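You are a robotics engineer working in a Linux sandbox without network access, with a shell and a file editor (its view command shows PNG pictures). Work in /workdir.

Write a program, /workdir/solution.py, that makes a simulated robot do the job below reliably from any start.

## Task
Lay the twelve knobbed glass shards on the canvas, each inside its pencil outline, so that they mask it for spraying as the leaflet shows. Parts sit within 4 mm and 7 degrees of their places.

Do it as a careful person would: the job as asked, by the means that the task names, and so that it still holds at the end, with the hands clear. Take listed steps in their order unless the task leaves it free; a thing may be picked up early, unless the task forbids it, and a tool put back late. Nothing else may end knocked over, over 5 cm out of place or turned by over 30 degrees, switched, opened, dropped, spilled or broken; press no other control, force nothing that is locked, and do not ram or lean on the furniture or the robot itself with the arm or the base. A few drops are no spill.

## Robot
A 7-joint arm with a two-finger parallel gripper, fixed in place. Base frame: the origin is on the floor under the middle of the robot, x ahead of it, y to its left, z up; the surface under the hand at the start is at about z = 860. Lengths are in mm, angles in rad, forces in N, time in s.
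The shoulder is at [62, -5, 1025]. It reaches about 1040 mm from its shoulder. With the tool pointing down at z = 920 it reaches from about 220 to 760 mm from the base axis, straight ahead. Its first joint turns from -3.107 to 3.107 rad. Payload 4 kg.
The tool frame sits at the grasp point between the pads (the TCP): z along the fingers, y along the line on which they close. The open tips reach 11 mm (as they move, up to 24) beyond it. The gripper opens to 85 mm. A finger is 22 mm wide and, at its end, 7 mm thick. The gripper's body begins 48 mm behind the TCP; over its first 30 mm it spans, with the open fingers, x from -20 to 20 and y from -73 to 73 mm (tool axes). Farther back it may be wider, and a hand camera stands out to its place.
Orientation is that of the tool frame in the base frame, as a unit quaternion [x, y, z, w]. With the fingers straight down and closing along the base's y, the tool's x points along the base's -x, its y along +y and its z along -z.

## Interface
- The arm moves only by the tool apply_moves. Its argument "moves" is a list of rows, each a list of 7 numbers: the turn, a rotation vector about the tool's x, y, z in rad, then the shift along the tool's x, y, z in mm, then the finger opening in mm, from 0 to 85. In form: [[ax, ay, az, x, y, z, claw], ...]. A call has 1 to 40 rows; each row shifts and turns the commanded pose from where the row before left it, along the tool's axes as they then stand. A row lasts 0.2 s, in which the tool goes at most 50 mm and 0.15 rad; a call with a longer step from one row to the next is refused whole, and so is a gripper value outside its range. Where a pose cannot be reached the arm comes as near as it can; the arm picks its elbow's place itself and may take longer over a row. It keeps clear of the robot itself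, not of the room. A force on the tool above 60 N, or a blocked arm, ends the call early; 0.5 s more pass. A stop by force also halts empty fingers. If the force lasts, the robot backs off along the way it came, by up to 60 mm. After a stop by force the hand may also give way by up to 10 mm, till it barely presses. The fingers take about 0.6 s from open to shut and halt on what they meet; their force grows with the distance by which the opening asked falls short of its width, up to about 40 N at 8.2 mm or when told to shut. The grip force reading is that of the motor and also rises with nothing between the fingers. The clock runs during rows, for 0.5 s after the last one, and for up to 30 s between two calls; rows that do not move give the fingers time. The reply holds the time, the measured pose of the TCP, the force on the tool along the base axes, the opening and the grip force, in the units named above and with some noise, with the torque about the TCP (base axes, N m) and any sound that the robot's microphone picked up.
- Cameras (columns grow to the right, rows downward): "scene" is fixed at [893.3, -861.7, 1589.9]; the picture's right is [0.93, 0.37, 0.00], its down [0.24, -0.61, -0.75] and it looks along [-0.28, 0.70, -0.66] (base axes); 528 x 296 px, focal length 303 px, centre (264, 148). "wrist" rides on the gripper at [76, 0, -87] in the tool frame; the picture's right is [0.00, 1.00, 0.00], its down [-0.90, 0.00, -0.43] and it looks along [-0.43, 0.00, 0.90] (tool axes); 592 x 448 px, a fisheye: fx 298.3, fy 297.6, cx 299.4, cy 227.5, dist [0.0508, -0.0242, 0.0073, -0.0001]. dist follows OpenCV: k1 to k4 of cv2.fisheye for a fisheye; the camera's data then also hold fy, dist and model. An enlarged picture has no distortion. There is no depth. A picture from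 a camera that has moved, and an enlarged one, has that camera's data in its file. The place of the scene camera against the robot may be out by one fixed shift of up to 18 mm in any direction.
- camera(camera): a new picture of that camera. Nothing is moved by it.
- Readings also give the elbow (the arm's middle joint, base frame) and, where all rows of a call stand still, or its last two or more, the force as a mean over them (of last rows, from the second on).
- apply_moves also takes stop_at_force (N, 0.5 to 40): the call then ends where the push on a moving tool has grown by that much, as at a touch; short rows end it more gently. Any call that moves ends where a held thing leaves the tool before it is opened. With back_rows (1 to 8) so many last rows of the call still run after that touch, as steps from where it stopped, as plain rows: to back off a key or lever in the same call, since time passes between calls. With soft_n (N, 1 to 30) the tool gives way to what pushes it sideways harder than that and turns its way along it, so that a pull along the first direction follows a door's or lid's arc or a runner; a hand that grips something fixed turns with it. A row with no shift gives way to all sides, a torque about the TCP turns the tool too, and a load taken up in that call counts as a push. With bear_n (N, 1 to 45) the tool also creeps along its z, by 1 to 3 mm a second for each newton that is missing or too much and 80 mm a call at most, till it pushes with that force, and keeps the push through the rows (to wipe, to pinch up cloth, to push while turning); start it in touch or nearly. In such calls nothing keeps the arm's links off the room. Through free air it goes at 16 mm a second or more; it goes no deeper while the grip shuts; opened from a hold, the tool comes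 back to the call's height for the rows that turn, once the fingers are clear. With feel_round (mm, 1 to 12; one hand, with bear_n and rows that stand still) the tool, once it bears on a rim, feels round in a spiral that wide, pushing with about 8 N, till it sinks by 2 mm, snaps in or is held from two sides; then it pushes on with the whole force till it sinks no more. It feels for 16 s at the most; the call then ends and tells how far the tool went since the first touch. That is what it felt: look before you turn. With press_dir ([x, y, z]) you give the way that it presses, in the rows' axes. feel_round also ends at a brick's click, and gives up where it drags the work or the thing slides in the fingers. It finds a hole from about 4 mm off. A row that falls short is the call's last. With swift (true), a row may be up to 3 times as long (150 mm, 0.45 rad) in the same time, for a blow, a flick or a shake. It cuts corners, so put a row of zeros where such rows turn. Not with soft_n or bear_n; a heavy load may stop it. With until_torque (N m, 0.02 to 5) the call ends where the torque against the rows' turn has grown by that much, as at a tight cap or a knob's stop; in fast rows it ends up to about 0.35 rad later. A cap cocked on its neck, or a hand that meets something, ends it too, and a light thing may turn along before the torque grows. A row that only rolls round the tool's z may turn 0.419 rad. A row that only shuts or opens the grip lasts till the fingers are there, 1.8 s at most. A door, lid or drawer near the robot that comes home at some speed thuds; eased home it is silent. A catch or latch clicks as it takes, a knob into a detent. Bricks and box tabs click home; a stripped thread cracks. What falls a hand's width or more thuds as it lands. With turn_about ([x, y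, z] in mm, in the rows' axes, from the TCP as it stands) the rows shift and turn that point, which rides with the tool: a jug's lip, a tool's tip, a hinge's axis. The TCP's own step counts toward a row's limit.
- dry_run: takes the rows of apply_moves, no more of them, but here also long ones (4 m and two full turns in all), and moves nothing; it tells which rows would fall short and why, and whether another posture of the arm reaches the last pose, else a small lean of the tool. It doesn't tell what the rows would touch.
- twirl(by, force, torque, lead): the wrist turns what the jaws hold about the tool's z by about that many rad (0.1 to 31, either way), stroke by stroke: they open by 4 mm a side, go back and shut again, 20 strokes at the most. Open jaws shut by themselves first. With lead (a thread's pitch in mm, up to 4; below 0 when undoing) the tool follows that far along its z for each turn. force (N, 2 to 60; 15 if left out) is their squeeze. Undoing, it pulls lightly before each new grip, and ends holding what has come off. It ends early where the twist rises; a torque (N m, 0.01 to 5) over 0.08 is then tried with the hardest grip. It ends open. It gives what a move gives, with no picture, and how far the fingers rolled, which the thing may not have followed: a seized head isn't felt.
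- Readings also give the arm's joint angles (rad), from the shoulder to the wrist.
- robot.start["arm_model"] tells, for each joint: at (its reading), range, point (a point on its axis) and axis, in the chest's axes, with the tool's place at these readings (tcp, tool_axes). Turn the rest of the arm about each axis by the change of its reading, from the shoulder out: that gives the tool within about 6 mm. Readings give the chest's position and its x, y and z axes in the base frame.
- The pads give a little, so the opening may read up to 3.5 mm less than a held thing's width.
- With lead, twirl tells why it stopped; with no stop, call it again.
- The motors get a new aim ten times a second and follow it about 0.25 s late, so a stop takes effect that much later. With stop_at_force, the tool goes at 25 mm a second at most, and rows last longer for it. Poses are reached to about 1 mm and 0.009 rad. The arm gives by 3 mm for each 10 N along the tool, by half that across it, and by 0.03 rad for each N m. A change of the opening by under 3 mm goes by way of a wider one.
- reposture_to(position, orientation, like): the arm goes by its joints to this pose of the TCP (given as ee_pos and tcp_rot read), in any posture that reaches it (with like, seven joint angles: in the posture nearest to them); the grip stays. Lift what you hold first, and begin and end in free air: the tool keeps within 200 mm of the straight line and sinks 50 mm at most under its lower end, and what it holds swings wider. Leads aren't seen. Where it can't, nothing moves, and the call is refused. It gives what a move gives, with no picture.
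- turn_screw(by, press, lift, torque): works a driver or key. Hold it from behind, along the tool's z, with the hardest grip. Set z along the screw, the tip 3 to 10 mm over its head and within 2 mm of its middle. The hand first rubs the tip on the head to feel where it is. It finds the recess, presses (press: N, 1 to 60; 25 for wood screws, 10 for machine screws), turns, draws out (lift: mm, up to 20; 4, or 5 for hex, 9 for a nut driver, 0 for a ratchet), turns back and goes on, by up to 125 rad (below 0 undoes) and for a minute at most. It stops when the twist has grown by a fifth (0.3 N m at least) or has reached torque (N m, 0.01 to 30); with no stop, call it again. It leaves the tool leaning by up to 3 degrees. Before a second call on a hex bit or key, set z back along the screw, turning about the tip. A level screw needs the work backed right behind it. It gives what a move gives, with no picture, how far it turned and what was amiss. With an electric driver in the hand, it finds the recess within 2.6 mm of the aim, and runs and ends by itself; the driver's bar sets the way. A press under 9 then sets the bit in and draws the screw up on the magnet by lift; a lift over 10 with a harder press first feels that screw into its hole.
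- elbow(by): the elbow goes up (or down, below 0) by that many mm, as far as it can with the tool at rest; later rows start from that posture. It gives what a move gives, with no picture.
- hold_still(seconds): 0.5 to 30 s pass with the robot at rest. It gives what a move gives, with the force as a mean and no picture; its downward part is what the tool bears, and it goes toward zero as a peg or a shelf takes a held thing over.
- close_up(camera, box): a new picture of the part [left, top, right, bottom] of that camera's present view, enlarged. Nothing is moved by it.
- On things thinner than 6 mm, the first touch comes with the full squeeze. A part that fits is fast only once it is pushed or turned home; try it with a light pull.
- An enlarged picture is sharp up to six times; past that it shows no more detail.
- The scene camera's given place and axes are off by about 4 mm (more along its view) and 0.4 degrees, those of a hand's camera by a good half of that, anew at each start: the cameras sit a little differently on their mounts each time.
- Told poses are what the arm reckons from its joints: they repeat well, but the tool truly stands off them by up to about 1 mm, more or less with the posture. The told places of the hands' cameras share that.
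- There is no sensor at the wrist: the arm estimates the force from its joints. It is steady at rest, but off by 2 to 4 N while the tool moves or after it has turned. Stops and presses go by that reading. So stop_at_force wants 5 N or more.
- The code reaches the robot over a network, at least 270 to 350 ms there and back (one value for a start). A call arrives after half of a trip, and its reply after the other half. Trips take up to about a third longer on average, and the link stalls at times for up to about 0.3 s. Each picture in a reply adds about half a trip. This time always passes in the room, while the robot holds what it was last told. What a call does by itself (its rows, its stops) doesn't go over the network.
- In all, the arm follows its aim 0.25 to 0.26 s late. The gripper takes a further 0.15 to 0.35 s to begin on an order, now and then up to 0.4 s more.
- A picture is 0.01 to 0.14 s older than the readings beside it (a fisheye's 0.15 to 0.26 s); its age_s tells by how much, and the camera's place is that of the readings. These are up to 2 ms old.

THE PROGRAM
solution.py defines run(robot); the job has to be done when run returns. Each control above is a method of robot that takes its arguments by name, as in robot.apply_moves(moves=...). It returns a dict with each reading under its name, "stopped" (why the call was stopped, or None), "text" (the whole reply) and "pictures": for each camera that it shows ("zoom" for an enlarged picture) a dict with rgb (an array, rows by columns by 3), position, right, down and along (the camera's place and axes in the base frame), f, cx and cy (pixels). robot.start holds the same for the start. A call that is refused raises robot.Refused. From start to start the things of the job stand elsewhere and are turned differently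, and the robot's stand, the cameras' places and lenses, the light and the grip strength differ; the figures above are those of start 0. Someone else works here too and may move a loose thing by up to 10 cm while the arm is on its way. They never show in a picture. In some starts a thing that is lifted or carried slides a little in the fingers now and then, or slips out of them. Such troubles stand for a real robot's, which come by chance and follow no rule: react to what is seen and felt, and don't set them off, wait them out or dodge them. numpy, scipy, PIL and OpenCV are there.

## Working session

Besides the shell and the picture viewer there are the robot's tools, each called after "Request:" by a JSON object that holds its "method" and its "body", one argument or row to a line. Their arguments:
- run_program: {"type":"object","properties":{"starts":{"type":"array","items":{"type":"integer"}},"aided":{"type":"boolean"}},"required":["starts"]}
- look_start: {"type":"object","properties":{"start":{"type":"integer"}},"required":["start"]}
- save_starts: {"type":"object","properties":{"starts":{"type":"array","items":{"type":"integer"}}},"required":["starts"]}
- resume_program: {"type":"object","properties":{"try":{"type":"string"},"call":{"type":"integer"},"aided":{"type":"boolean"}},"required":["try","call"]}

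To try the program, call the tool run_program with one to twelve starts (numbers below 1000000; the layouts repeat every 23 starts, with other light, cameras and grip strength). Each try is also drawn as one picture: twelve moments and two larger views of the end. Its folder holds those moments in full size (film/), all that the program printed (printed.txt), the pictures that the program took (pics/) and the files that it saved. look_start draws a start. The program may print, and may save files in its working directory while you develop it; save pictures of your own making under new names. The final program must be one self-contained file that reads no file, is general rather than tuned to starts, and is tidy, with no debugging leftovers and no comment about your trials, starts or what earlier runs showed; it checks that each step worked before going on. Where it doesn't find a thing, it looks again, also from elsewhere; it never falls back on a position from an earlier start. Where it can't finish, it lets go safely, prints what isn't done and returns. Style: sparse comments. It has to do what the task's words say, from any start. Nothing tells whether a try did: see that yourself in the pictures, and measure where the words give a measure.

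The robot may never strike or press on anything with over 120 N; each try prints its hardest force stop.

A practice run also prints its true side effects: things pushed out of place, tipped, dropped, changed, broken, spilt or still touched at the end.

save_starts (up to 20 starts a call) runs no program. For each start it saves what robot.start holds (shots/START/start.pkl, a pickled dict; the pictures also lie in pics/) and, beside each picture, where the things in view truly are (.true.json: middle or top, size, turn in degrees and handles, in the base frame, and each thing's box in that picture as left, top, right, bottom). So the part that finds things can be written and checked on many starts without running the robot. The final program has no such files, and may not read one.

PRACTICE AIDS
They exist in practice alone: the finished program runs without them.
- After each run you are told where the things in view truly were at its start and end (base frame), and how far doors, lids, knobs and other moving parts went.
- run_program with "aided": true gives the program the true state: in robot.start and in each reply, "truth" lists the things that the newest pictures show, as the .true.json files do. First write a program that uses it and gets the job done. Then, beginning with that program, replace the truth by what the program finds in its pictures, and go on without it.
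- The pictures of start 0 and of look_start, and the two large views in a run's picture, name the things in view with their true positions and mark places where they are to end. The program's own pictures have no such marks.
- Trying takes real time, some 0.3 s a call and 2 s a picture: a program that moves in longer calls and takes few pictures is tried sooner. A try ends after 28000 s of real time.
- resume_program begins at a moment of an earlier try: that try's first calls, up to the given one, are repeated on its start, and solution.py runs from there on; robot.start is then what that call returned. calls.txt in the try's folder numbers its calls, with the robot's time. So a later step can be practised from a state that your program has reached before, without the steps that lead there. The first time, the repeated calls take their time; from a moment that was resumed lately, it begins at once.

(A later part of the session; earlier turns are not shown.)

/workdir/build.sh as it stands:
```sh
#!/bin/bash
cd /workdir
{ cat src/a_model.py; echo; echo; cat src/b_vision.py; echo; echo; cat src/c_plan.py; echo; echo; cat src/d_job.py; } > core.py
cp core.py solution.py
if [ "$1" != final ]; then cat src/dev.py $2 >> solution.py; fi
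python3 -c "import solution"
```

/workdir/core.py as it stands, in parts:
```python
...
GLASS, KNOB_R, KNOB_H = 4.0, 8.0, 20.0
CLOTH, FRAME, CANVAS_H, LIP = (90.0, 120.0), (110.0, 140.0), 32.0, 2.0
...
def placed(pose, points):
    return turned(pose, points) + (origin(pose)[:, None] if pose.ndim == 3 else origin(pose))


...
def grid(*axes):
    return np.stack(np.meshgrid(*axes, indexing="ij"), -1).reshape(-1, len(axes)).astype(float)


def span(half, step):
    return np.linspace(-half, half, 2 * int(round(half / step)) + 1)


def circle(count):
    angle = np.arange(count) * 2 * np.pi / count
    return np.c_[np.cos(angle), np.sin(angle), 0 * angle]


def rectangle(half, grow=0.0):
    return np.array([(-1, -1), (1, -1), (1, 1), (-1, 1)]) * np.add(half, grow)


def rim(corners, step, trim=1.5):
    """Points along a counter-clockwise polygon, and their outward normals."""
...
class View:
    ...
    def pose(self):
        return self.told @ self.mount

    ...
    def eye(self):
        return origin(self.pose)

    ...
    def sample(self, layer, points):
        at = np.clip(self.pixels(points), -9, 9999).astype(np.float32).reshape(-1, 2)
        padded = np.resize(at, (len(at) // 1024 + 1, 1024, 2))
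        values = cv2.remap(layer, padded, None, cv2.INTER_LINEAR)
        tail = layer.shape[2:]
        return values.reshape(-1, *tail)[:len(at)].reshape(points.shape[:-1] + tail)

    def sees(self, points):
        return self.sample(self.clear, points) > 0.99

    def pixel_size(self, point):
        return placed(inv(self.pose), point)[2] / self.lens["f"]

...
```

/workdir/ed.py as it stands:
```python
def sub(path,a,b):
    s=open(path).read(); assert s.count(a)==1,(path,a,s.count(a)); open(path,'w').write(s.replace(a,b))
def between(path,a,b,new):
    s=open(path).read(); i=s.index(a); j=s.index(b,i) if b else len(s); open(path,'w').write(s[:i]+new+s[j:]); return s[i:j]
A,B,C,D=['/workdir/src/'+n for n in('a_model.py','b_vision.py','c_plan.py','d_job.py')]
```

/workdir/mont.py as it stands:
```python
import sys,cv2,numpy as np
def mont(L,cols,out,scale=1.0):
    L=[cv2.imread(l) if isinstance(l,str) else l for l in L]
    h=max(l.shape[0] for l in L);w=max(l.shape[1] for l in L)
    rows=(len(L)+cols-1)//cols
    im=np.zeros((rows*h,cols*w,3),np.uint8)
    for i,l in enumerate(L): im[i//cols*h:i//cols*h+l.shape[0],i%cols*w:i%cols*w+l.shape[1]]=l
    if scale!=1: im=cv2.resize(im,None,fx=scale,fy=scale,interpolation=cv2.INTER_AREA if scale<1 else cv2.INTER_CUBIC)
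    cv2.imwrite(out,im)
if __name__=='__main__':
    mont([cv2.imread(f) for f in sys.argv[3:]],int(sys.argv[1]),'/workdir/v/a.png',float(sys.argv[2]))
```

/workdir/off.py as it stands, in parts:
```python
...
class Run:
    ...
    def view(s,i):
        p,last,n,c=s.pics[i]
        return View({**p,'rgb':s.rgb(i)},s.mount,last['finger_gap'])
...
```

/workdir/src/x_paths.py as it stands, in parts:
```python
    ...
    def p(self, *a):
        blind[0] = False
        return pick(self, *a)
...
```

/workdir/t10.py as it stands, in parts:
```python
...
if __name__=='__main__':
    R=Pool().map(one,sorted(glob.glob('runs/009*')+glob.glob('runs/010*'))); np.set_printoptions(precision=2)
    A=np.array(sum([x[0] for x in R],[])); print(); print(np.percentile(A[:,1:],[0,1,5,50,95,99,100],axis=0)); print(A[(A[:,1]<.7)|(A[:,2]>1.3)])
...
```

```bash
cd /workdir && cat src/a_model.py src/b_vision.py
```

```text
"""Lay the twelve knobbed glass shards inside their pencil outlines on the canvas."""
from contextlib import suppress
from dataclasses import dataclass
from itertools import accumulate, product

import cv2
import numpy as np
from numpy.linalg import inv, norm
from scipy.spatial.transform import Rotation

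# The leaflet's pattern in mm from the canvas's middle, two shards to a step, in its order.
OUTLINES = [
    [(-33.4, -117.0), (-23.2, -76.4), (-58.6, -32.2), (-87.0, -43.7), (-87.0, -117.0)],
    [(-7.7, -7.6), (-87.0, 54.2), (-87.0, -39.4)],
    [(-21.9, -71.4), (-7.0, -11.3), (-54.4, -30.5)],
    [(-55.9, 34.9), (-11.1, 64.6), (-14.8, 117.0), (-87.0, 117.0), (-87.0, 59.0)],
    [(29.4, -54.4), (-3.0, -12.8), (-17.0, -69.2)],
    [(-6.4, -3.8), (-10.8, 60.2), (-52.6, 32.4)],
    [(78.6, -117.0), (32.2, -57.7), (-18.2, -73.6), (-29.0, -117.0)],
    [(33.5, 43.3), (-7.0, 64.2), (-2.2, -2.5)],
    [(36.0, 46.4), (87.0, 111.6), (87.0, 117.0), (-10.6, 117.0), (-7.1, 68.9)],
    [(51.2, -2.3), (38.3, 42.6), (0.3, -5.9)],
    [(87.0, 0.1), (87.0, 104.9), (41.4, 46.6), (55.4, -2.0)],
    [(83.8, -117.0), (87.0, -117.0), (87.0, -3.7), (-0.1, -9.7)],
]
GLASS, KNOB_R, KNOB_H = 4.0, 8.0, 20.0
CLOTH, FRAME, CANVAS_H, LIP = (90.0, 120.0), (110.0, 140.0), 32.0, 2.0
BOARD_H = 6.0
LEAFLET_HALF, LEAFLET_DEEP, LEAFLET_TOP = 210.0, 193.0, (-153.0, 265.0)
LEAFLET_PANELS = [(-147, -56, 29, 87), (64, 139, 21, 78), (-86, -14, 128, 159), (16, 87, 121, 159)]
CAN_R, CAN_H = 34.0, 200.0
TABLE_Z = 860.0

WIDE, OPEN, LOOSE, SHUT = 85.0, 30.0, 23.0, 6.0
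X, Y, Z = np.eye(3)


class GiveUp(Exception):
    """The job cannot go on."""


class Retry(Exception):
    """A step went wrong and may be tried again."""


def unit(v):
    return v / np.maximum(norm(v, axis=-1, keepdims=True), 1e-9)


def dot(a, b):
    return (a * b).sum(-1)


def ramp(v, low, high):
    return np.clip((v - low) / (high - low), 0, 1)


def frame(shift=(0, 0, 0), turn=(0, 0, 0)):
    """Pose(s) as 4 x 4 matrices from shift(s) and rotation vector(s)."""
    shift, turn = np.broadcast_arrays(np.asarray(shift, float), np.asarray(turn, float))
    pose = np.zeros(shift.shape[:-1] + (4, 4))
    pose[..., :3, :3] = Rotation.from_rotvec(turn.copy()).as_matrix()
    pose[..., :3, 3] = shift
    pose[..., 3, 3] = 1
    return pose


def tool_of(reading):
    return frame(reading["ee_pos"], Rotation.from_quat(reading["tcp_rot"]).as_rotvec())


def origin(pose):
    return pose[..., :3, 3]


def turn_of(pose):
    return Rotation.from_matrix(pose[..., :3, :3]).as_rotvec()


def yaw_of(pose):
    return np.arctan2(pose[..., 1, 0], pose[..., 0, 0])


def tilt_of(pose):
    return np.arccos(np.clip(pose[..., 2, 2], -1, 1))


def turned(pose, vectors):
    return vectors @ np.swapaxes(pose[..., :3, :3], -1, -2)


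def placed(pose, points):
    return turned(pose, points) + (origin(pose)[:, None] if pose.ndim == 3 else origin(pose))


def raised(pose, height):
    return frame(Z * height) @ pose


def apart(a, b):
    """Distance and angle between two poses."""
    return norm(origin(a) - origin(b)), norm(turn_of(inv(a) @ b))


def grid(*axes):
    return np.stack(np.meshgrid(*axes, indexing="ij"), -1).reshape(-1, len(axes)).astype(float)


def span(half, step):
    return np.linspace(-half, half, 2 * int(round(half / step)) + 1)


def circle(count):
    angle = np.arange(count) * 2 * np.pi / count
    return np.c_[np.cos(angle), np.sin(angle), 0 * angle]


def rectangle(half, grow=0.0):
    return np.array([(-1, -1), (1, -1), (1, 1), (-1, 1)]) * np.add(half, grow)


def rim(corners, step, trim=1.5):
    """Points along a counter-clockwise polygon, and their outward normals."""
    corners = np.c_[corners, np.zeros(len(corners))]
    points, normals = [], []
    for a, b in zip(corners, np.roll(corners, -1, 0)):
        length = norm(b - a)
        if length > 2 * trim:
            at = np.linspace(trim, length - trim, max(2, int(length / step)))
            points.append(a + at[:, None] * unit(b - a))
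            normals.append(np.tile(np.cross(unit(b - a), Z), (len(at), 1)))
    return np.vstack(points), np.vstack(normals)


def tip_reach(gap):
    """How far the finger tips reach beyond the TCP at this opening."""
    return np.sqrt(57.0 ** 2 - (gap / 2 - 6) ** 2) - 33.0


class Shape:
    """One shard; its frame is on top of the glass, at the foot of the knob."""

    def __init__(self, outline):
        moments = cv2.moments(np.array(outline, np.float32))
        middle = np.array([moments["m10"], moments["m01"]]) / moments["m00"]
        self.home = frame((*middle, GLASS))
        flat = np.array(outline) - middle
        self.corners = np.c_[flat, np.zeros(len(flat))]
        self.radius = norm(flat, axis=1).max()
        self.points, self.normals = rim(flat, 2.0)
        points, normals = rim(flat, self.radius / 7, 5.0)
        self.inside = points - 2 * normals
        self.outside = points + 2.5 * normals - Z * GLASS / 2
        edge = rim(flat, 14.0, 0.0)[0]
        self.underside = np.vstack([edge, edge[::2] * 0.6, [0 * Z]]) - Z * GLASS


# A disc stands for an unknown shard, of which only the knob can be made out.
SHAPES = [Shape(outline) for outline in (*OUTLINES, 65 * circle(12)[:, :2])]
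KINDS, UNKNOWN = range(len(OUTLINES)), len(OUTLINES)
KNOB = Z * KNOB_H / 2
DOWN = frame(turn=X * np.pi)
CAMERA = frame((76, 0, -87), -Y * 0.445) @ frame(turn=Z * np.pi / 2)
class View:
    """A picture with its camera. `mount` corrects the told camera pose and is shared."""

    def __init__(self, picture, mount, gap=None):
        self.lens, self.mount = picture, mount
        self.told = frame(picture["position"])
        axes = np.column_stack([picture[name] for name in ("right", "down", "along")])
        self.told[:3, :3] = Rotation.from_matrix(axes).as_matrix()
        self.rgb = cv2.GaussianBlur(np.asarray(picture["rgb"], np.float32), (0, 0), 0.7)
        self.clear = np.ones(self.rgb.shape[:2], np.float32)
        if gap is not None:
            self.mask_hand(gap)
        red, green, blue = cv2.split(cv2.GaussianBlur(self.rgb, (0, 0), 0.8))
        self.grey = (red + green + blue) / 3
        tint = (green - 0.65 * red - 0.35 * blue) / (self.grey + 8)
        warmth = (red - blue) / (self.grey + 8)
        neutral = (abs(tint) < 0.07) & (warmth < 0.4) & (self.grey > 35) & (self.grey < 240)
        if neutral.any():
            tint -= np.clip(np.median(tint[neutral]), -0.05, 0.02)
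        self.green = ramp(tint, 0.05, 0.11) * ramp(green - blue, -2, 1)
        self.wood = ramp(warmth, 0.38, 0.52)
        self.knob = self.wood * ramp(-tint, 0.02, 0.06)

    def mask_hand(self, gap):
        tip, inner = tip_reach(gap), gap / 2
        boxes = [((-12.5, 12.5), (inner - 1.5, inner + 9), (tip - 45, tip + 1.5)),
                 ((-9, 9), (inner, inner + 17), (tip - 45, tip - 6)),
                 ((-20, 20), (inner - 4, inner + 28), (-50, tip - 39)),
                 ((-20, 20), (inner / 2, inner + 50), (-60, tip - 50)),
                 ((-20, 30), (0, 120), (-80, -56))]
        eye = inv(CAMERA @ self.mount)
        for box, side in product(boxes, (1, -1)):
            corners = self.image_of(placed(eye, grid(*box) * (1, side, 1)))
            hull = cv2.convexHull(np.clip(corners, -2e4, 2e4).astype(np.int32))
            cv2.fillConvexPoly(self.clear, hull, 0)

    @property
    def pose(self):
        return self.told @ self.mount

    @property
    def eye(self):
        return origin(self.pose)

    def image_of(self, local):
        return project(self.lens, local) - 0.5

    def pixels(self, points):
        return self.image_of(placed(inv(self.pose), points))

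    def sample(self, layer, points):
        at = np.clip(self.pixels(points), -9, 9999).astype(np.float32).reshape(-1, 2)
        padded = np.resize(at, (len(at) // 1024 + 1, 1024, 2))
        values = cv2.remap(layer, padded, None, cv2.INTER_LINEAR)
        tail = layer.shape[2:]
        return values.reshape(-1, *tail)[:len(at)].reshape(points.shape[:-1] + tail)

    def sees(self, points):
        return self.sample(self.clear, points) > 0.99

    def pixel_size(self, point):
        return placed(inv(self.pose), point)[2] / self.lens["f"]

    def ray(self, pixel):
        """The direction of a pixel of an enlarged picture."""
        flat = (np.add(pixel, 0.5) - (self.lens["cx"], self.lens["cy"])) / self.lens["f"]
        return turned(self.pose, unit(np.append(flat, 1)))

    def across(self, points, along, outward, reach, pixel):
        """Sample points that cross each edge point at right angles to the line of sight."""
        side = unit(np.cross(along, points - self.eye))
        side *= np.sign(dot(side, outward))[:, None]
        offsets = span(reach, max(pixel / 2, reach / 40))
        return side, offsets, points[:, None] + offsets[:, None] * side[:, None]


def project(lens, local):
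    if lens.get("dist") is None:
        scale = 1 / np.maximum(local[..., 2:], 1.0)
    else:
        radius = norm(local[..., :2], axis=-1, keepdims=True) + 1e-9
        angle = np.arctan2(radius, local[..., 2:])
        scale = angle * np.polyval([*lens["dist"][::-1], 1], angle ** 2) / radius
    focal = (lens["f"], lens.get("fy", lens["f"]))
    return local[..., :2] * scale * focal + (lens["cx"], lens["cy"])


def peaks(offsets, response, strength):
    """Where each row of `response` peaks, refined on `strength`, and how high."""
    rows = np.arange(len(response))
    best = np.clip(response.argmax(1), 1, len(offsets) - 2)
    left, top, right = (strength[rows, best + shift] for shift in (-1, 0, 1))
    fine = np.clip((right - left) / np.maximum(2 * (2 * top - left - right), 1e-6), -1, 1)
    return offsets[best] + fine * (offsets[1] - offsets[0]), response[rows, best]


def shifted(profile, by):
    return profile[:, np.clip(np.arange(profile.shape[1]) + by, 0, profile.shape[1] - 1)]


def robust_step(slopes, gaps, scale, stiffness, pull):
    """A least-squares step that ignores outliers and is drawn towards `pull`."""
    step = np.zeros(slopes.shape[1])
    stiffness = np.diag(stiffness) if stiffness.ndim == 1 else stiffness
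    for width in (4, 2, 1, 1, 1):
        weight = 1 / (1 + ((gaps - slopes @ step) / (scale * width)) ** 2) ** 2
        step = np.linalg.solve(slopes.T * weight @ slopes + stiffness,
                               slopes.T * weight @ gaps + stiffness @ pull)
    return step


def edge_slopes(pose, points, side):
    """How a small shift and turn of `pose`, in its own axes, moves the points sideways."""
    return np.hstack([side @ pose[:3, :3], np.cross(points - origin(pose), side) @ pose[:3, :3]])


def borders(view, layer, points, along, normals, reach):
    """Where the layer ends near edge points: the points in sight, their sides and the offsets."""
    pixel = view.pixel_size(points.mean(0))
    flank = max(0.6, 2.5 * pixel)
    side, offsets, spots = view.across(points, along, normals, reach + flank, pixel)
    by = max(1, int(round(flank / (offsets[1] - offsets[0]))))
    own, colour = view.sample(layer, spots), view.sample(view.rgb, spots)
    change = unit(shifted(colour, by) - shifted(colour, -by))
    slope = np.maximum(dot(shifted(colour, 1) - shifted(colour, -1), change), 0)
    border = ramp(shifted(own, -by) - shifted(own, by), 0.3, 0.8) * (abs(offsets) <= reach)
    gaps, height = peaks(offsets, border * slope, slope)
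    seen = view.sees(points - side * flank) & view.sees(points + side * flank)
    seen &= view.sees(points + side * (gaps + flank)[:, None])
    return points[seen], side[seen], np.where(height > 0.3, gaps, np.inf)[seen]


def joined(parts):
    return [np.concatenate(part) for part in zip(*parts)]


LINES = joined(rim(outline, 3.0, 3.0) for outline in OUTLINES)


def pencil_lines(view, canvas, reach):
    """Like `borders`, for the pencil lines that nothing covers."""
    points, normals = placed(canvas, LINES[0]), turned(canvas, LINES[1])
    pixel = view.pixel_size(origin(canvas))
    flank = max(0.8, 2.2 * pixel)
    side, offsets, spots = view.across(points, np.cross(Z, normals), normals, reach + flank, pixel)
    by = int(round(flank / (offsets[1] - offsets[0])))
    blue = view.sample(view.rgb, spots)[..., 2] + 10
    dip = 1 - blue / np.minimum(shifted(blue, -by), shifted(blue, by))
    gaps, height = peaks(offsets, dip * (abs(offsets) <= reach), -blue)
    bare = view.sees(spots).all(1) & (view.sample(view.green, spots).max(1) < 0.3)
    bare &= view.sample(view.knob, spots).max(1) < 0.5
    return points[bare], side[bare], np.where(height > 0.08, gaps, np.inf)[bare]


def frame_edges(view, canvas, reach):
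    """The inner border of the canvas's wooden frame."""
    points, outward = rim(rectangle(CLOTH, -0.3), 4.0, 5.0)
    points += np.outer(dot(outward, placed(inv(canvas), view.eye) - points) > 0, Z * LIP)
    normals = turned(canvas, -outward)
    edges = borders(view, view.wood, placed(canvas, points), np.cross(Z, normals), normals, reach)
    bare = view.sample(view.green, edges[0] - edges[1]) < 0.3
    return [part[bare] for part in edges]


def fit_canvas(views, canvas, reaches=(1.5, 1.5), calibrate=False):
    """Refine the canvas's pose and, if asked, the camera's mount. Gives the pose and its support."""
    mount = views[0].mount
    stiffness = np.array([1, 1, 0.1, 1e6, 1e6, 1e3] + [1] * 3 + [3e5] * 3)
    if not calibrate:
        stiffness[2:5] = stiffness[6:] = 1e12
    for reach in reaches:
        slopes, gaps = [], []
        for view in views:
            finders = (frame_edges, pencil_lines) if reach < 2 else (frame_edges,)
            points, side, gap = joined(find(view, canvas, reach) for find in finders)
            slopes.append(np.hstack([edge_slopes(canvas, points, side),
                                     -edge_slopes(view.pose, points, side)]))
            gaps.append(gap)
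        slopes, gaps = np.vstack(slopes), np.concatenate(gaps)
        found = np.isfinite(gaps)
        pull = np.r_[np.zeros(6), -origin(mount), -turn_of(mount)] * calibrate
        step = robust_step(slopes[found], gaps[found], reach / 4, stiffness, pull)
        canvas = canvas @ frame(step[:3], step[3:6])
        if calibrate:
            mount[:] = mount @ frame(step[6:9], step[9:])
    return canvas, 1 - (abs(gaps - slopes @ step) > 0.6).sum() / (len(gaps) + 10)


def best_match(views, layers, points, weights, middle, shifts, yaws):
    """The level pose near `middle` at which weighted points best match the views' layers."""
    best, best_score = None, -np.inf
    layers = [np.dstack([layer * view.clear, view.clear]) for view, layer in zip(views, layers)]
    for yaw in yaws:
        pose = middle @ frame(turn=Z * yaw)
        spots = placed(pose, points) + shifts[:, None]
        total = sum(view.sample(layer, spots) for view, layer in zip(views, layers))
        scores = total[..., 0] / np.maximum(total[..., 1], 1) @ weights
        if scores.max() > best_score:
            best, best_score = frame(shifts[scores.argmax()]) @ pose, scores.max()
    return best, best_score


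def contrast(inside, outside):
    """Points, and weights that give the mean inside less the mean outside."""
    weights = np.r_[np.full(len(inside), 1 / len(inside)), np.full(len(outside), -1 / len(outside))]
    return np.vstack([inside, outside]), weights


def find_frame(views, middle):
    """The canvas's wooden frame, roughly and up to a half turn."""
    rings = [rim(rectangle(CLOTH, grow), 28.0, 8.0)[0] for grow in (9, -14, 32)]
    model = contrast(rings[0], np.vstack(rings[1:]))
    pose, score = frame(middle), 0
    layers = [cv2.GaussianBlur(view.wood, (0, 0), 3) for view in views]
    for reach, step, yaws in ((380, 10, span(1.5, 0.1)), (14, 2, span(0.1, 0.02))):
        shifts = grid(span(min(reach, 200), step), span(reach, step), [0])
        pose, score = best_match(views, layers, *model, pose, shifts, yaws)
    return pose if score > 0.4 else None


def match_lines(view, canvas, reach, flips=(0,)):
    """Shift a rough canvas pose until its pattern lies on the pencil lines."""
    pixel = view.pixel_size(origin(canvas))
    paper = cv2.morphologyEx(view.grey, cv2.MORPH_CLOSE, np.ones((9, 9)))
    ink = np.clip(1 - view.grey / (paper + 1), 0, 0.15) * (1 - view.wood)
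    points = LINES[0][::3]
    swings = np.concatenate([flip + span(0.04, 0.02) for flip in flips])
    for blur, half, step, yaws in ((2.0, reach, 1.5, swings), (0.8, 2, 0.5, span(0.015, 0.005))):
        layer = cv2.GaussianBlur(ink, (0, 0), blur / pixel)
        shifts = grid(span(half, step), span(half, step), span(6 * step, 2 * step))
        canvas, _ = best_match([view], [layer], points, np.ones(len(points)), canvas, shifts, yaws)
    return canvas


def find_leaflet(views, middle):
    """The pose of the leaflet's lower edge, x pointing out of its face, from its green panels."""
    def on_sheet(grow):
        flat = np.vstack([rim(rectangle(((b - a) / 2, (d - c) / 2), grow), 22.0)[0][:, :2]
                          + ((a + b) / 2, (c + d) / 2) for a, b, c, d in LEAFLET_PANELS])
        return flat[:, :1] * Y + flat[:, 1:] * unit(np.insert(LEAFLET_TOP, 1, 0))

    model = contrast(on_sheet(-7), on_sheet(9))
    pose, score = frame(middle), 0
    for blur, reach, step, yaws in ((3, 400, 12, span(0.6, 0.1)), (1.5, 16, 2, span(0.1, 0.02))):
        layers = [cv2.GaussianBlur(view.green, (0, 0), blur) for view in views]
        shifts = grid(span(min(reach, 250), step), span(reach, step), [0])
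        pose, score = best_match(views, layers, *model, pose, shifts, yaws)
    return pose if score > 0.33 else None


def can_scores(views, feet):
    """How well upright cylinders standing at `feet` are outlined in the views."""
    heights = np.linspace(15, 120, 8)[:, None] * Z
    total, count = np.zeros(len(feet)), np.zeros(len(feet))
    for view in views:
        light = np.log(view.grey + 15)
        side = unit(np.cross(Z, feet - view.eye))[:, None]
        step = norm(feet - view.eye, axis=1)[:, None, None] / view.lens["f"] * 2
        edges, seen = [], True
        for way in (side, -side):
            wall = feet[:, None] + heights + way * (CAN_R - 1)
            jump = view.sample(light, wall + way * step) - view.sample(light, wall - way * step)
            edges.append(ramp(abs(jump), 0.04, 0.25).mean(1))
            seen &= view.sees(wall + way * step).all(1)
        total += np.minimum(*edges) * seen
        count += seen
    return total / (count + 1)


def find_cans(views, middle):
    feet = middle + grid(span(350, 4), span(760, 4), [0])
    scores = can_scores(views, feet)
    cans = []
    while scores.max() > 0.5:
        cans.append(feet[scores.argmax()])
        scores[norm(feet - cans[-1], axis=1) < 2 * CAN_R] = 0
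    return cans


def find_knobs(view, height):
    """Rays to the middles of the knobs in an enlarged picture."""
    mask = cv2.morphologyEx((view.knob * view.clear > 0.5).astype(np.uint8), cv2.MORPH_CLOSE,
                            np.ones((3, 3), np.uint8))
    mask = cv2.morphologyEx(mask, cv2.MORPH_OPEN, np.ones((5, 5), np.uint8))
    _, _, stats, middles = cv2.connectedComponentsWithStats(mask)
    rays = []
    for stat, middle in zip(stats[1:], middles[1:]):
        ray = view.ray(middle)
        if ray[2] > -0.3:
            continue
        point = view.eye + ray * (height - view.eye[2]) / ray[2]
        area = stat[cv2.CC_STAT_AREA] * view.pixel_size(point) ** 2 * (ray @ view.pose[:3, 2])
        around = point + np.vstack([circle(24) * 12, circle(24) * 18])
        if 100 < area < 750 and view.sample(view.green, around).mean() > 0.08:
            rays.append(ray)
    return rays


def behind_knob(points, eye):
    """Which points, in the shard's frame, the knob hides from the eye."""
    sight = unit(eye - points)
    to_axis = np.linspace(2, KNOB_H, 7)[:, None, None] * Z - points
    ahead = np.maximum(dot(to_axis, sight), 0)
    return (norm(to_axis - ahead[..., None] * sight, axis=-1) < KNOB_R + 1.2).any(0)


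def glass_edges(view, shape, pose, reach):
    eye = placed(inv(pose), view.eye)
    lower = (dot(shape.normals, eye - shape.points) > 0) == (eye[2] > 0)
    points = shape.points - np.outer(lower, Z * GLASS)
    shown = ~behind_knob(points, eye)
    normals = shape.normals[shown]
    return borders(view, view.green, placed(pose, points[shown]),
                   turned(pose, np.cross(Z, normals)), turned(pose, normals), reach)


def knob_edges(view, pose, reach):
    eye = placed(inv(pose), view.eye)
    ring = circle(24)
    caps = ring * KNOB_R + np.outer((ring @ eye > KNOB_R) != (eye[2] > KNOB_H / 2), Z * KNOB_H)
    flank = unit(np.cross(Z, eye)) * np.repeat([1, -1], 5)[:, None]
    walls = flank * KNOB_R + np.outer(np.tile(np.linspace(2, KNOB_H - 2, 5), 2), Z)
    points, along, normals = joined([(caps, np.cross(Z, ring), ring), (walls, 0 * walls + Z, flank)])
    return borders(view, view.knob, placed(pose, points), turned(pose, along),
                   turned(pose, normals), reach)


FREE = np.array([1e-3, 1e-3, 1e-2, 3, 3, 0.1])
RESTING = np.array([1e-3, 1e-3, 0.1, 100, 100, 0.1])
STEADY = np.array([0.05, 0.05, 20, 3e4, 3e4, 10])
PINCHED = np.array([0.3, 10, 20, 1e6, 1e5, 100])


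def fit_shard(views, kind, start, stiffness):
    """Refine a shard's pose on its edges. Gives the pose and the share of edges that agree."""
    pose = start
    for reach in (4, 2.5, 1.5, 1):
        knob = [knob_edges(view, pose, reach) for view in views]
        glass = joined(knob if kind == UNKNOWN else
                       [glass_edges(view, SHAPES[kind], pose, reach) for view in views])
        points, side, gaps = joined([glass] + knob)
        found = np.isfinite(gaps)
        if found.sum() < 12:
            return start, 0.0
        slopes, back = edge_slopes(pose, points, side), inv(pose) @ start
        step = robust_step(slopes[found], gaps[found], reach / 3, stiffness,
                           np.r_[origin(back), turn_of(back)])
        pose = pose @ frame(step[:3], step[3:])
    glass, knob = np.split(np.exp(-((gaps - slopes @ step) / 0.5) ** 2), [len(glass[0])])
    return pose, glass.sum() / (len(glass) + 3) * (0.75 + 0.25 * knob.sum() / (len(knob) + 1))


def fit_held(view, kind, start, pinch):
    """The pose of a shard whose knob may have slid or spun between pads closing along `pinch`."""
    pinch = unit(turned(inv(start), pinch) * (1, 1, 0))
    axes = np.kron(np.eye(2), [np.cross(pinch, Z), pinch, Z])
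    best, merit = start, 0.15
    for ahead, spin in grid(span(5, 5), span(0.3, 0.15)):
        guess = start @ frame(ahead * axes[0, :3], spin * Z)
        pose, support = fit_shard([view], kind, guess, axes.T * PINCHED @ axes)
        doubt = np.dot(apart(start, pose), (0.02, 0.5))
        if support - doubt > merit:
            best, merit = pose, support - doubt
    return best


def fit_knob(views, knob):
    """Like `fit_shard`, from the knob alone; it counts only with glass round its foot."""
    starts = frame(knob, np.vstack([0 * Z, 0.45 * circle(6)])) @ frame(-KNOB)
    pose, support = max((fit_shard(views, UNKNOWN, start, FREE) for start in starts),
                        key=lambda fit: fit[1])
    foot = placed(pose, circle(24) * (KNOB_R + 3))
    return pose, support * (np.mean([view.sample(view.green, foot) for view in views]) > 0.4)


def stances(tilts):
    """Orientations of a shard: all ways round, at these tilts in every direction."""
    leans = np.vstack([circle(max(1, int(28 * np.sin(tilt)))) * tilt for tilt in tilts])
    spins = frame(turn=np.outer(np.arange(60) * np.pi / 30, Z))
    return (frame(turn=leans)[:, None] @ spins).reshape(-1, 4, 4)


def identify(views, knob, kinds, turns, stiffness):
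    """For each kind, the best pose and support of a shard whose knob's middle is at `knob`."""
    poses = frame(knob) @ turns @ frame(-KNOB)
    layers = [(view.green - 0.5) * view.clear * (1 - view.knob) for view in views]
    guesses = []
    for kind in kinds:
        points, weights = contrast(SHAPES[kind].inside, SHAPES[kind].outside)
        spots = placed(poses, points)
        scores = sum(view.sample(layer, spots) @ weights for view, layer in zip(views, layers))
        for _ in range(3):
            best = scores.argmax()
            guesses.append((scores[best], kind, best))
            scores[(turns[:, :3, :3] * turns[best, :3, :3]).sum((1, 2)) > 2.7] = -np.inf
    fits = {}
    for _, kind, best in sorted(guesses, reverse=True)[:12]:
        fit = fit_shard(views, kind, poses[best], stiffness)
        if kind not in fits or fit[1] > fits[kind][1]:
            fits[kind] = fit
    return fits
```

```bash
cd /workdir && cat off.py; ls runs/011_start4004/pics | sed -n '220,240p'
```

```text
import pickle,glob,os,time,sys
from core import *
from mont import mont
np.set_printoptions(precision=1,suppress=True,linewidth=170)
def P(p): return '%s tilt %.1f yaw %.1f' % (origin(p), np.degrees(tilt_of(p)), np.degrees(yaw_of(p)))
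class Run:
    def __init__(s,name):
        s.dir=glob.glob('/workdir/runs/%s*'%name)[0]; d=pickle.load(open(s.dir+'/log.pkl','rb')); s.__dict__.update(d)
        files=sorted([f for f in glob.glob(s.dir+'/pics/*.png') if not os.path.basename(f).startswith('000')],key=lambda f:int(os.path.basename(f).split('_')[0]))
        s.pics=[];last=s.start
        for n,(name,kw,e) in enumerate(s.log):
            if 'ee_pos' in e: last=e
            for c,p in e['pictures'].items(): s.pics.append((p,last,n+1,c))
        s.files=files
    def rgb(s,i):
        p=s.pics[i][0]
        return cv2.imdecode(p['png'],1) if 'png' in p else cv2.imread(s.files[i])[...,::-1]
    def view(s,i):
        p,last,n,c=s.pics[i]
        return View({**p,'rgb':s.rgb(i)},s.mount,last['finger_gap'])
    def tool(s,e): return frame(e['ee_pos'],Rotation.from_quat(e['tcp_rot']).as_rotvec())
def overlay(v,kind,pose,reach=1.5):
    im=np.clip(v.rgb*1.3,0,255).astype(np.uint8)[...,::-1].copy(); im[...,0]=np.where(v.clear<.5,np.minimum(im[...,0].astype(int)+60,255),im[...,0])
    for p,s,g in (glass_edges(v,SHAPES[kind],pose,reach),knob_edges(v,pose,reach)):
        for q,gg in zip(v.pixels(p),g): cv2.circle(im,tuple(q.round().astype(int)),2,(0,255,0) if abs(gg)<.5 else (0,255,255) if np.isfinite(gg) else (0,0,255),-1)
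    return im
328_zoom.png
331_zoom.json
331_zoom.png
336_zoom.json
336_zoom.png
338_zoom.json
338_zoom.png
340_zoom.json
340_zoom.png
344_zoom.json
344_zoom.png
346_zoom.json
346_zoom.png
348_zoom.json
348_zoom.png
350_zoom.json
350_zoom.png
353_zoom.json
353_zoom.png
355_zoom.json
355_zoom.png
```

```bash
cd /workdir && cat mont.py; cat > t11.py <<'E'
from off import *
r=Run('011_start4004')
ims=[]
for i in (112,113,114):
    v=r.view(i)
    ims.append(np.clip(v.rgb,0,255).astype(np.uint8)[...,::-1])
    ims.append((np.dstack([1-v.clear,v.green,v.knob])*255).astype(np.uint8))
    mask = cv2.morphologyEx((v.knob * v.clear > 0.5).astype(np.uint8), cv2.MORPH_CLOSE,np.ones((3, 3), np.uint8))
    mask = cv2.morphologyEx(mask, cv2.MORPH_OPEN, np.ones((5, 5), np.uint8))
    _, _, stats, middles = cv2.connectedComponentsWithStats(mask)
    for stat, middle in zip(stats[1:], middles[1:]):
        ray=v.ray(middle); point = v.eye + ray * (880 - v.eye[2]) / ray[2]
        area = stat[cv2.CC_STAT_AREA] * v.pixel_size(point) ** 2 * (ray @ v.pose[:3, 2])
        around = point + np.vstack([circle(24) * 12, circle(24) * 18])
        print(i,point,round(area),v.sample(v.green, around).mean())
H=420
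ims=[cv2.resize(a,(H,H)) for a in ims]
cv2.imwrite('v/a.png',np.vstack([np.hstack(ims[0::2]),np.hstack(ims[1::2])]))
E
python3 t11.py
```

```text
import sys,cv2,numpy as np
def mont(L,cols,out,scale=1.0):
    L=[cv2.imread(l) if isinstance(l,str) else l for l in L]
    h=max(l.shape[0] for l in L);w=max(l.shape[1] for l in L)
    rows=(len(L)+cols-1)//cols
    im=np.zeros((rows*h,cols*w,3),np.uint8)
    for i,l in enumerate(L): im[i//cols*h:i//cols*h+l.shape[0],i%cols*w:i%cols*w+l.shape[1]]=l
    if scale!=1: im=cv2.resize(im,None,fx=scale,fy=scale,interpolation=cv2.INTER_AREA if scale<1 else cv2.INTER_CUBIC)
    cv2.imwrite(out,im)
if __name__=='__main__':
    mont([cv2.imread(f) for f in sys.argv[3:]],int(sys.argv[1]),'/workdir/v/a.png',float(sys.argv[2]))
112 [530.  111.8 880. ] 35 0.540676
112 [522.8 111.  880. ] 96 0.75425285
112 [517.2 108.6 880. ] 17 0.5203741
112 [488.5  10.6 880. ] 637 0.0
113 [639.3   0.4 880. ] 1182 0.032926634
113 [602.4 -53.8 880. ] 345 0.63011646
113 [577.1  10.7 880. ] 51 0.0
113 [497.5 -30.1 880. ] 2573 0.81221557
113 [568.3  11.  880. ] 19 0.0
113 [523.9 110.4 880. ] 202 0.79248816
113 [513.4 -63.1 880. ] 334 0.76620245
113 [499.  -7. 880.] 112 0.18499474
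113 [387.8  -0.  880. ] 350 0.40977597
114 [530.3 111.5 880. ] 34 0.53700453
114 [522.9 110.7 880. ] 90 0.71661645
114 [517.2 108.2 880. ] 16 0.50630075
```

View /workdir/v/a.png

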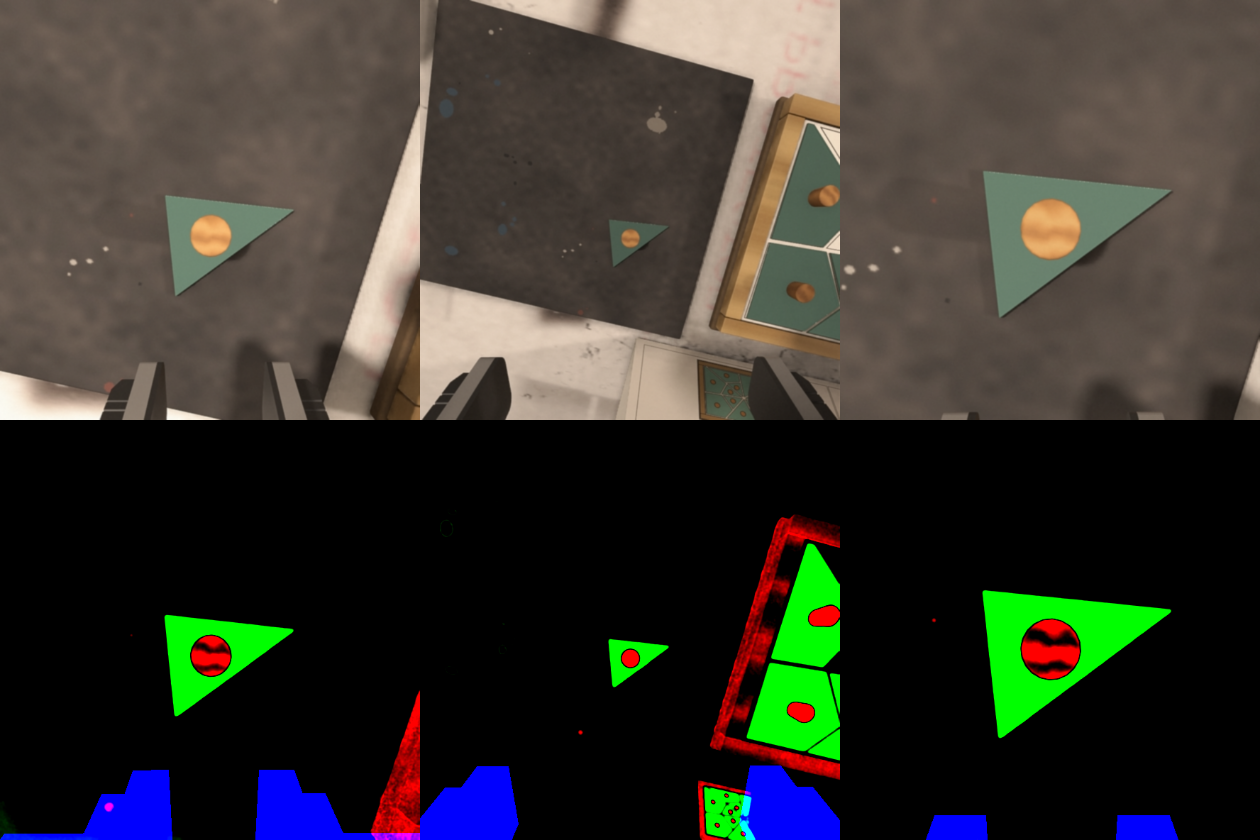

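```bash
cd /workdir && cat > t12.py <<'E'
from off import *
from multiprocessing import Pool
def tints(v):
    red, green, blue = cv2.split(cv2.GaussianBlur(v.rgb, (0, 0), 0.8))
    grey=(red+green+blue)/3
    tint = (green - 0.65 * red - 0.35 * blue) / (grey + 8)
    warmth = (red - blue) / (grey + 8)
    neutral = (abs(tint) < 0.07) & (warmth < 0.4) & (grey > 35) & (grey < 240)
    c=np.clip(np.median(tint[neutral]), -0.05, 0.02)
    return np.dstack([red,green,blue]),c,np.median(warmth[neutral])
def one(d):
    r=Run(os.path.basename(d)); out=[];fr=[]; done=set()
    for name,ids,a,res in r.fits:
        if name=='fit_shard' and res[1]>.5: pose=res[0]
        elif name=='identify':
            k=max(res,key=lambda k:res[k][1])
            if res[k][1]<.6: continue
            pose=res[k][0]
        elif name=='fit_canvas' and res[1]>.8 and len(ids)==1:
            v=r.view(ids[0]); rgb,c,w=tints(v)
            pts=placed(res[0],rim(rectangle(CLOTH,9),5.0)[0]+Z*2); pts=pts[v.sees(pts)]
            if len(pts)>10: fr.append((os.path.basename(d),ids[0],c,w,v.sample(rgb,pts)))
            continue
        else: continue
        for i in ids:
            v=r.view(i); rgb,c,w=tints(v)
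            g=grid(span(6,1),span(6,1),[KNOB_H]); g=g[norm(g[:,:2],axis=1)<6]
            pts=placed(pose,g); 
            if v.sees(pts).all(): out.append((os.path.basename(d),i,c,w,v.sample(rgb,pts)))
    return out,fr
if __name__=='__main__':
    ds=sorted(glob.glob('runs/009*')+glob.glob('runs/01*'))
    with Pool(2) as p: R=p.map(one,ds)
    pickle.dump(R,open('cols.pkl','wb'))
E
time python3 t12.py
```

```text
real	1m28.091s
user	2m32.008s
sys	0m3.803s
```

```bash
cd /workdir && cat > t13.py <<'E'
import pickle,numpy as np
R=pickle.load(open('cols.pkl','rb'))
def f(e):
    r,g,b=e[4].T; grey=(r+g+b)/3
    t=(g-.65*r-.35*b)/(grey+8)-e[2]; w=(r-b)/(grey+8)
    return t,w,r,grey,(g-b)/(r-b+1e-3)
ramp=lambda v,a,b:np.clip((v-a)/(b-a),0,1)
for k,fr in R:
    F=[f(e) for e in k]; G=[f(e) for e in fr]
    share=np.array([(ramp(x[1],.38,.52)*ramp(-x[0],.02,.06)>.5).mean() for x in F])
    i=share.argmin()
    T=np.concatenate([x[0] for x in F]);W=np.concatenate([x[1] for x in F]);H=np.concatenate([x[4] for x in F])
    FT=np.concatenate([x[0] for x in G]);FH=np.concatenate([x[4] for x in G])
    print(k[0][0][:14].ljust(14),'n',len(k),'low share %.2f (<.9: %d) pic %d red %.0f c %.3f w0 %.2f'%(share[i],(share<.9).sum(),k[i][1],F[i][2].max(),k[i][2],k[i][3]),'| tint',np.percentile(T,[50,99,100]).round(3),'warm',np.percentile(W,[0,1,50]).round(2),'| frame tint',np.percentile(FT,[5,50]).round(3))
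E
python3 t13.py
```

```text
009_start46    n 72 low share 1.00 (<.9: 0) pic 11 red 139 c -0.013 w0 0.19 | tint [-0.128 -0.076 -0.057] warm [0.73 0.77 0.83] | frame tint [-0.069 -0.043]
009_start47    n 73 low share 1.00 (<.9: 0) pic 11 red 141 c -0.050 w0 0.21 | tint [-0.139 -0.08  -0.052] warm [0.77 0.8  0.87] | frame tint [-0.078 -0.046]
009_start48    n 83 low share 0.62 (<.9: 2) pic 33 red 255 c -0.034 w0 0.28 | tint [-0.137 -0.06   0.025] warm [0.67 0.81 0.9 ] | frame tint [-0.077 -0.05 ]
009_start50    n 74 low share 1.00 (<.9: 0) pic 11 red 130 c -0.041 w0 0.19 | tint [-0.132 -0.084 -0.072] warm [0.56 0.76 0.83] | frame tint [-0.07  -0.055]
009_start51    n 74 low share 0.90 (<.9: 1) pic 104 red 255 c -0.050 w0 0.24 | tint [-0.131 -0.055 -0.022] warm [0.68 0.76 0.86] | frame tint [-0.074 -0.044]
009_start52    n 74 low share 0.72 (<.9: 1) pic 17 red 255 c -0.027 w0 0.12 | tint [-0.116 -0.058  0.   ] warm [0.65 0.69 0.75] | frame tint [-0.058 -0.035]
009_start53    n 85 low share 0.72 (<.9: 1) pic 14 red 193 c -0.011 w0 0.11 | tint [-0.116 -0.068 -0.053] warm [0.31 0.59 0.75] | frame tint [-0.057 -0.034]
009_start54    n 69 low share 1.00 (<.9: 0) pic 11 red 138 c -0.012 w0 0.04 | tint [-0.106 -0.06  -0.044] warm [0.58 0.63 0.69] | frame tint [-0.049 -0.026]
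009_start55    n 92 low share 1.00 (<.9: 0) pic 11 red 138 c -0.021 w0 0.08 | tint [-0.118 -0.066 -0.046] warm [0.67 0.7  0.75] | frame tint [-0.06  -0.041]
009_start56    n 70 low share 1.00 (<.9: 0) pic 11 red 149 c -0.036 w0 0.24 | tint [-0.134 -0.084 -0.069] warm [0.77 0.82 0.87] | frame tint [-0.075 -0.047]
009_start59    n 75 low share 1.00 (<.9: 0) pic 11 red 154 c 0.007 w0 0.13 | tint [-0.123 -0.079 -0.066] warm [0.67 0.74 0.79] | frame tint [-0.057 -0.037]
009_start62    n 70 low share 1.00 (<.9: 0) pic 11 red 162 c -0.039 w0 0.18 | tint [-0.132 -0.083 -0.072] warm [0.76 0.8  0.85] | frame tint [-0.07 -0.05]
010_start1001  n 80 low share 0.95 (<.9: 0) pic 14 red 205 c -0.008 w0 0.17 | tint [-0.124 -0.072 -0.048] warm [0.42 0.67 0.81] | frame tint [-0.061 -0.038]
010_start2002  n 88 low share 0.36 (<.9: 2) pic 33 red 255 c -0.017 w0 0.14 | tint [-0.12  -0.032  0.056] warm [0.54 0.67 0.77] | frame tint [-0.056 -0.035]
010_start3003  n 77 low share 1.00 (<.9: 0) pic 11 red 145 c -0.013 w0 0.11 | tint [-0.122 -0.083 -0.065] warm [0.65 0.72 0.76] | frame tint [-0.057 -0.043]
010_start4004  n 86 low share 0.78 (<.9: 2) pic 57 red 255 c -0.047 w0 0.22 | tint [-0.128 -0.057 -0.018] warm [0.66 0.76 0.84] | frame tint [-0.073 -0.045]
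010_start49    n 69 low share 0.94 (<.9: 0) pic 52 red 241 c -0.027 w0 0.18 | tint [-0.12  -0.054 -0.014] warm [0.64 0.72 0.8 ] | frame tint [-0.063 -0.037]
010_start60    n 84 low share 1.00 (<.9: 0) pic 11 red 132 c -0.016 w0 0.09 | tint [-0.115 -0.068 -0.056] warm [0.65 0.69 0.74] | frame tint [-0.054 -0.03 ]
010_start61    n 96 low share 1.00 (<.9: 0) pic 11 red 121 c -0.014 w0 0.19 | tint [-0.132 -0.082 -0.07 ] warm [0.74 0.79 0.84] | frame tint [-0.064 -0.051]
010_start63    n 70 low share 0.70 (<.9: 2) pic 26 red 255 c -0.016 w0 0.21 | tint [-0.126 -0.046  0.002] warm [0.66 0.74 0.82] | frame tint [-0.065 -0.032]
010_start64    n 79 low share 1.00 (<.9: 0) pic 11 red 125 c -0.036 w0 0.19 | tint [-0.132 -0.085 -0.049] warm [0.62 0.78 0.84] | frame tint [-0.071 -0.056]
010_start65    n 86 low share 0.94 (<.9: 0) pic 14 red 156 c -0.009 w0 0.06 | tint [-0.112 -0.067 -0.054] warm [0.39 0.63 0.71] | frame tint [-0.054 -0.04 ]
010_start66    n 70 low share 0.54 (<.9: 1) pic 31 red 255 c -0.025 w0 0.17 | tint [-0.115 -0.046  0.005] warm [0.6  0.68 0.78] | frame tint [-0.062 -0.029]
010_start67    n 77 low share 0.55 (<.9: 2) pic 53 red 255 c -0.050 w0 0.24 | tint [-0.139 -0.03   0.062] warm [0.63 0.76 0.87] | frame tint [-0.073 -0.054]
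011_start1001  n 105 low share 0.93 (<.9: 0) pic 14 red 208 c -0.008 w0 0.17 | tint [-0.125 -0.06  -0.027] warm [0.38 0.69 0.81] | frame tint [-0.064 -0.039]
011_start4004  n 171 low share 0.80 (<.9: 1) pic 61 red 247 c -0.047 w0 0.22 | tint [-0.12  -0.074 -0.029] warm [0.69 0.79 0.84] | frame tint [-0.071 -0.043]
011_start47    n 112 low share 0.69 (<.9: 2) pic 115 red 245 c -0.050 w0 0.24 | tint [-0.137 -0.052 -0.019] warm [0.67 0.75 0.87] | frame tint [-0.077 -0.046]
011_start54    n 112 low share 0.67 (<.9: 4) pic 127 red 250 c -0.012 w0 0.05 | tint [-0.107 -0.042 -0.011] warm [0.52 0.61 0.69] | frame tint [-0.052 -0.027]
011_start55    n 114 low share 1.00 (<.9: 0) pic 11 red 131 c -0.021 w0 0.09 | tint [-0.118 -0.063 -0.05 ] warm [0.67 0.7  0.75] | frame tint [-0.061 -0.041]
011_start61    n 112 low share 1.00 (<.9: 0) pic 11 red 130 c -0.013 w0 0.19 | tint [-0.131 -0.077 -0.062] warm [0.74 0.78 0.84] | frame tint [-0.068 -0.051]
```

```bash
cd /workdir && cat > e1.py <<'E'
from ed import *
sub(B,"""        self.knob = self.wood * ramp(-tint, 0.02, 0.06)
""","""        # Wood turns pale and yellow where the red channel saturates.
        glare = ramp(red, 200, 255)
        self.knob = ramp(warmth + 0.1 * glare, 0.38, 0.52) * ramp(0.15 * glare - tint, 0.02, 0.06)
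""")
E
python3 e1.py && ./build.sh dev && cat > t11.py <<'E'
from off import *
ims=[]
for name,i in (('011_start4004',114),('010_start2002',33),('010_start67',53),('011_start54',127),('010_start66',31),('009_start48',33)):
    v=Run(name).view(i)
    ims.append(np.clip(v.rgb,0,255).astype(np.uint8)[...,::-1])
    ims.append((np.dstack([1-v.clear,v.green,v.knob])*255).astype(np.uint8))
H=270
ims=[cv2.resize(a,(H,H)) for a in ims]
cv2.imwrite('v/a.png',np.vstack([np.hstack(ims[0::2]),np.hstack(ims[1::2])]))
E
python3 t11.py
```

```text
(no output)
```

View /workdir/v/a.png

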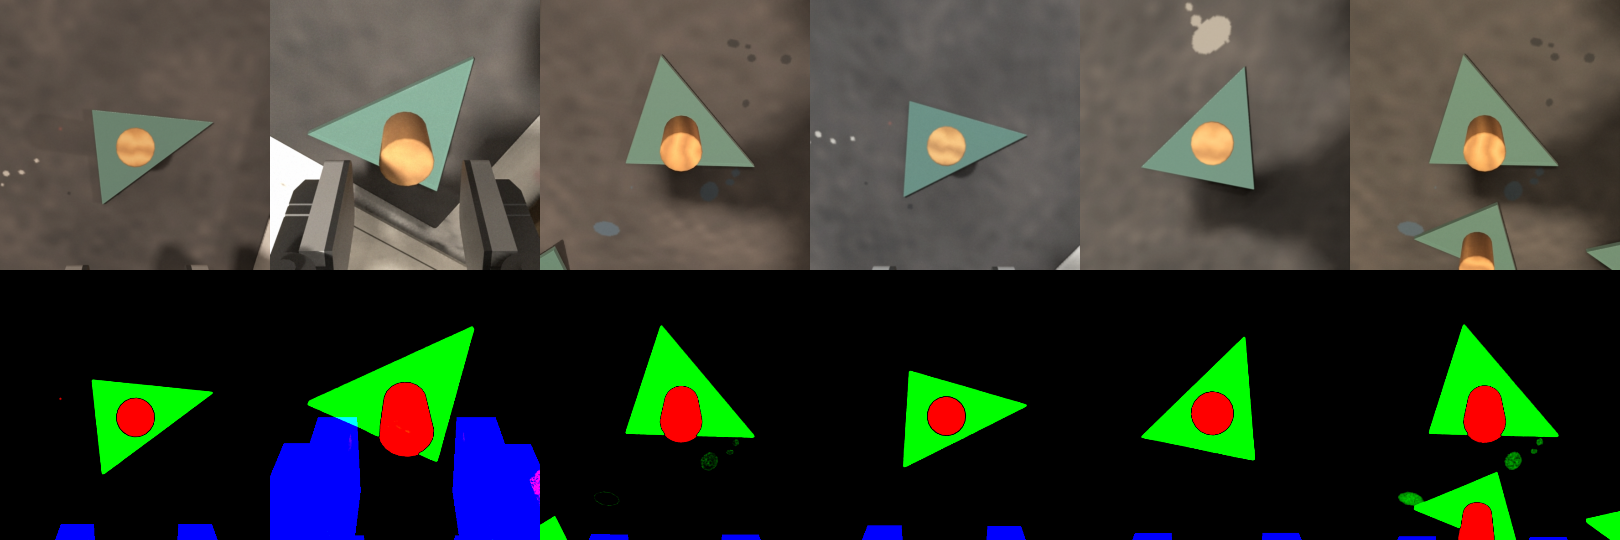

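Request:
{"method": "save_starts", "body": {
  "starts": [100,101,102,103,104,105,106,107,108,109,110,111,112,113,114,115,116,117,118,119]
}}

```text
shots/100: start.pkl, pics/000_scene.true.json, pics/000_wrist.true.json
shots/101: start.pkl, pics/000_scene.true.json, pics/000_wrist.true.json
shots/102: start.pkl, pics/000_scene.true.json, pics/000_wrist.true.json
shots/103: start.pkl, pics/000_scene.true.json, pics/000_wrist.true.json
shots/104: start.pkl, pics/000_scene.true.json, pics/000_wrist.true.json
shots/105: start.pkl, pics/000_scene.true.json, pics/000_wrist.true.json
shots/106: start.pkl, pics/000_scene.true.json, pics/000_wrist.true.json
shots/107: start.pkl, pics/000_scene.true.json, pics/000_wrist.true.json
shots/108: start.pkl, pics/000_scene.true.json, pics/000_wrist.true.json
shots/109: start.pkl, pics/000_scene.true.json, pics/000_wrist.true.json
shots/110: start.pkl, pics/000_scene.true.json, pics/000_wrist.true.json
shots/111: start.pkl, pics/000_scene.true.json, pics/000_wrist.true.json
shots/112: start.pkl, pics/000_scene.true.json, pics/000_wrist.true.json
shots/113: start.pkl, pics/000_scene.true.json, pics/000_wrist.true.json
shots/114: start.pkl, pics/000_scene.true.json, pics/000_wrist.true.json
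shots/115: start.pkl, pics/000_scene.true.json, pics/000_wrist.true.json
shots/116: start.pkl, pics/000_scene.true.json, pics/000_wrist.true.json
shots/117: start.pkl, pics/000_scene.true.json, pics/000_wrist.true.json
shots/118: start.pkl, pics/000_scene.true.json, pics/000_wrist.true.json
shots/119: start.pkl, pics/000_scene.true.json, pics/000_wrist.true.json
```

Request:
{"method": "save_starts", "body": {
  "starts": [120,121,122,123,124,125,126,127,128,129,130,131,132,133,134,135,136,137,138,139]
}}

```text
shots/120: start.pkl, pics/000_scene.true.json, pics/000_wrist.true.json
shots/121: start.pkl, pics/000_scene.true.json, pics/000_wrist.true.json
shots/122: start.pkl, pics/000_scene.true.json, pics/000_wrist.true.json
shots/123: start.pkl, pics/000_scene.true.json, pics/000_wrist.true.json
shots/124: start.pkl, pics/000_scene.true.json, pics/000_wrist.true.json
shots/125: start.pkl, pics/000_scene.true.json, pics/000_wrist.true.json
shots/126: start.pkl, pics/000_scene.true.json, pics/000_wrist.true.json
shots/127: start.pkl, pics/000_scene.true.json, pics/000_wrist.true.json
shots/128: start.pkl, pics/000_scene.true.json, pics/000_wrist.true.json
shots/129: start.pkl, pics/000_scene.true.json, pics/000_wrist.true.json
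shots/130: start.pkl, pics/000_scene.true.json, pics/000_wrist.true.json
shots/131: start.pkl, pics/000_scene.true.json, pics/000_wrist.true.json
shots/132: start.pkl, pics/000_scene.true.json, pics/000_wrist.true.json
shots/133: start.pkl, pics/000_scene.true.json, pics/000_wrist.true.json
shots/134: start.pkl, pics/000_scene.true.json, pics/000_wrist.true.json
shots/135: start.pkl, pics/000_scene.true.json, pics/000_wrist.true.json
shots/136: start.pkl, pics/000_scene.true.json, pics/000_wrist.true.json
shots/137: start.pkl, pics/000_scene.true.json, pics/000_wrist.true.json
shots/138: start.pkl, pics/000_scene.true.json, pics/000_wrist.true.json
shots/139: start.pkl, pics/000_scene.true.json, pics/000_wrist.true.json
```

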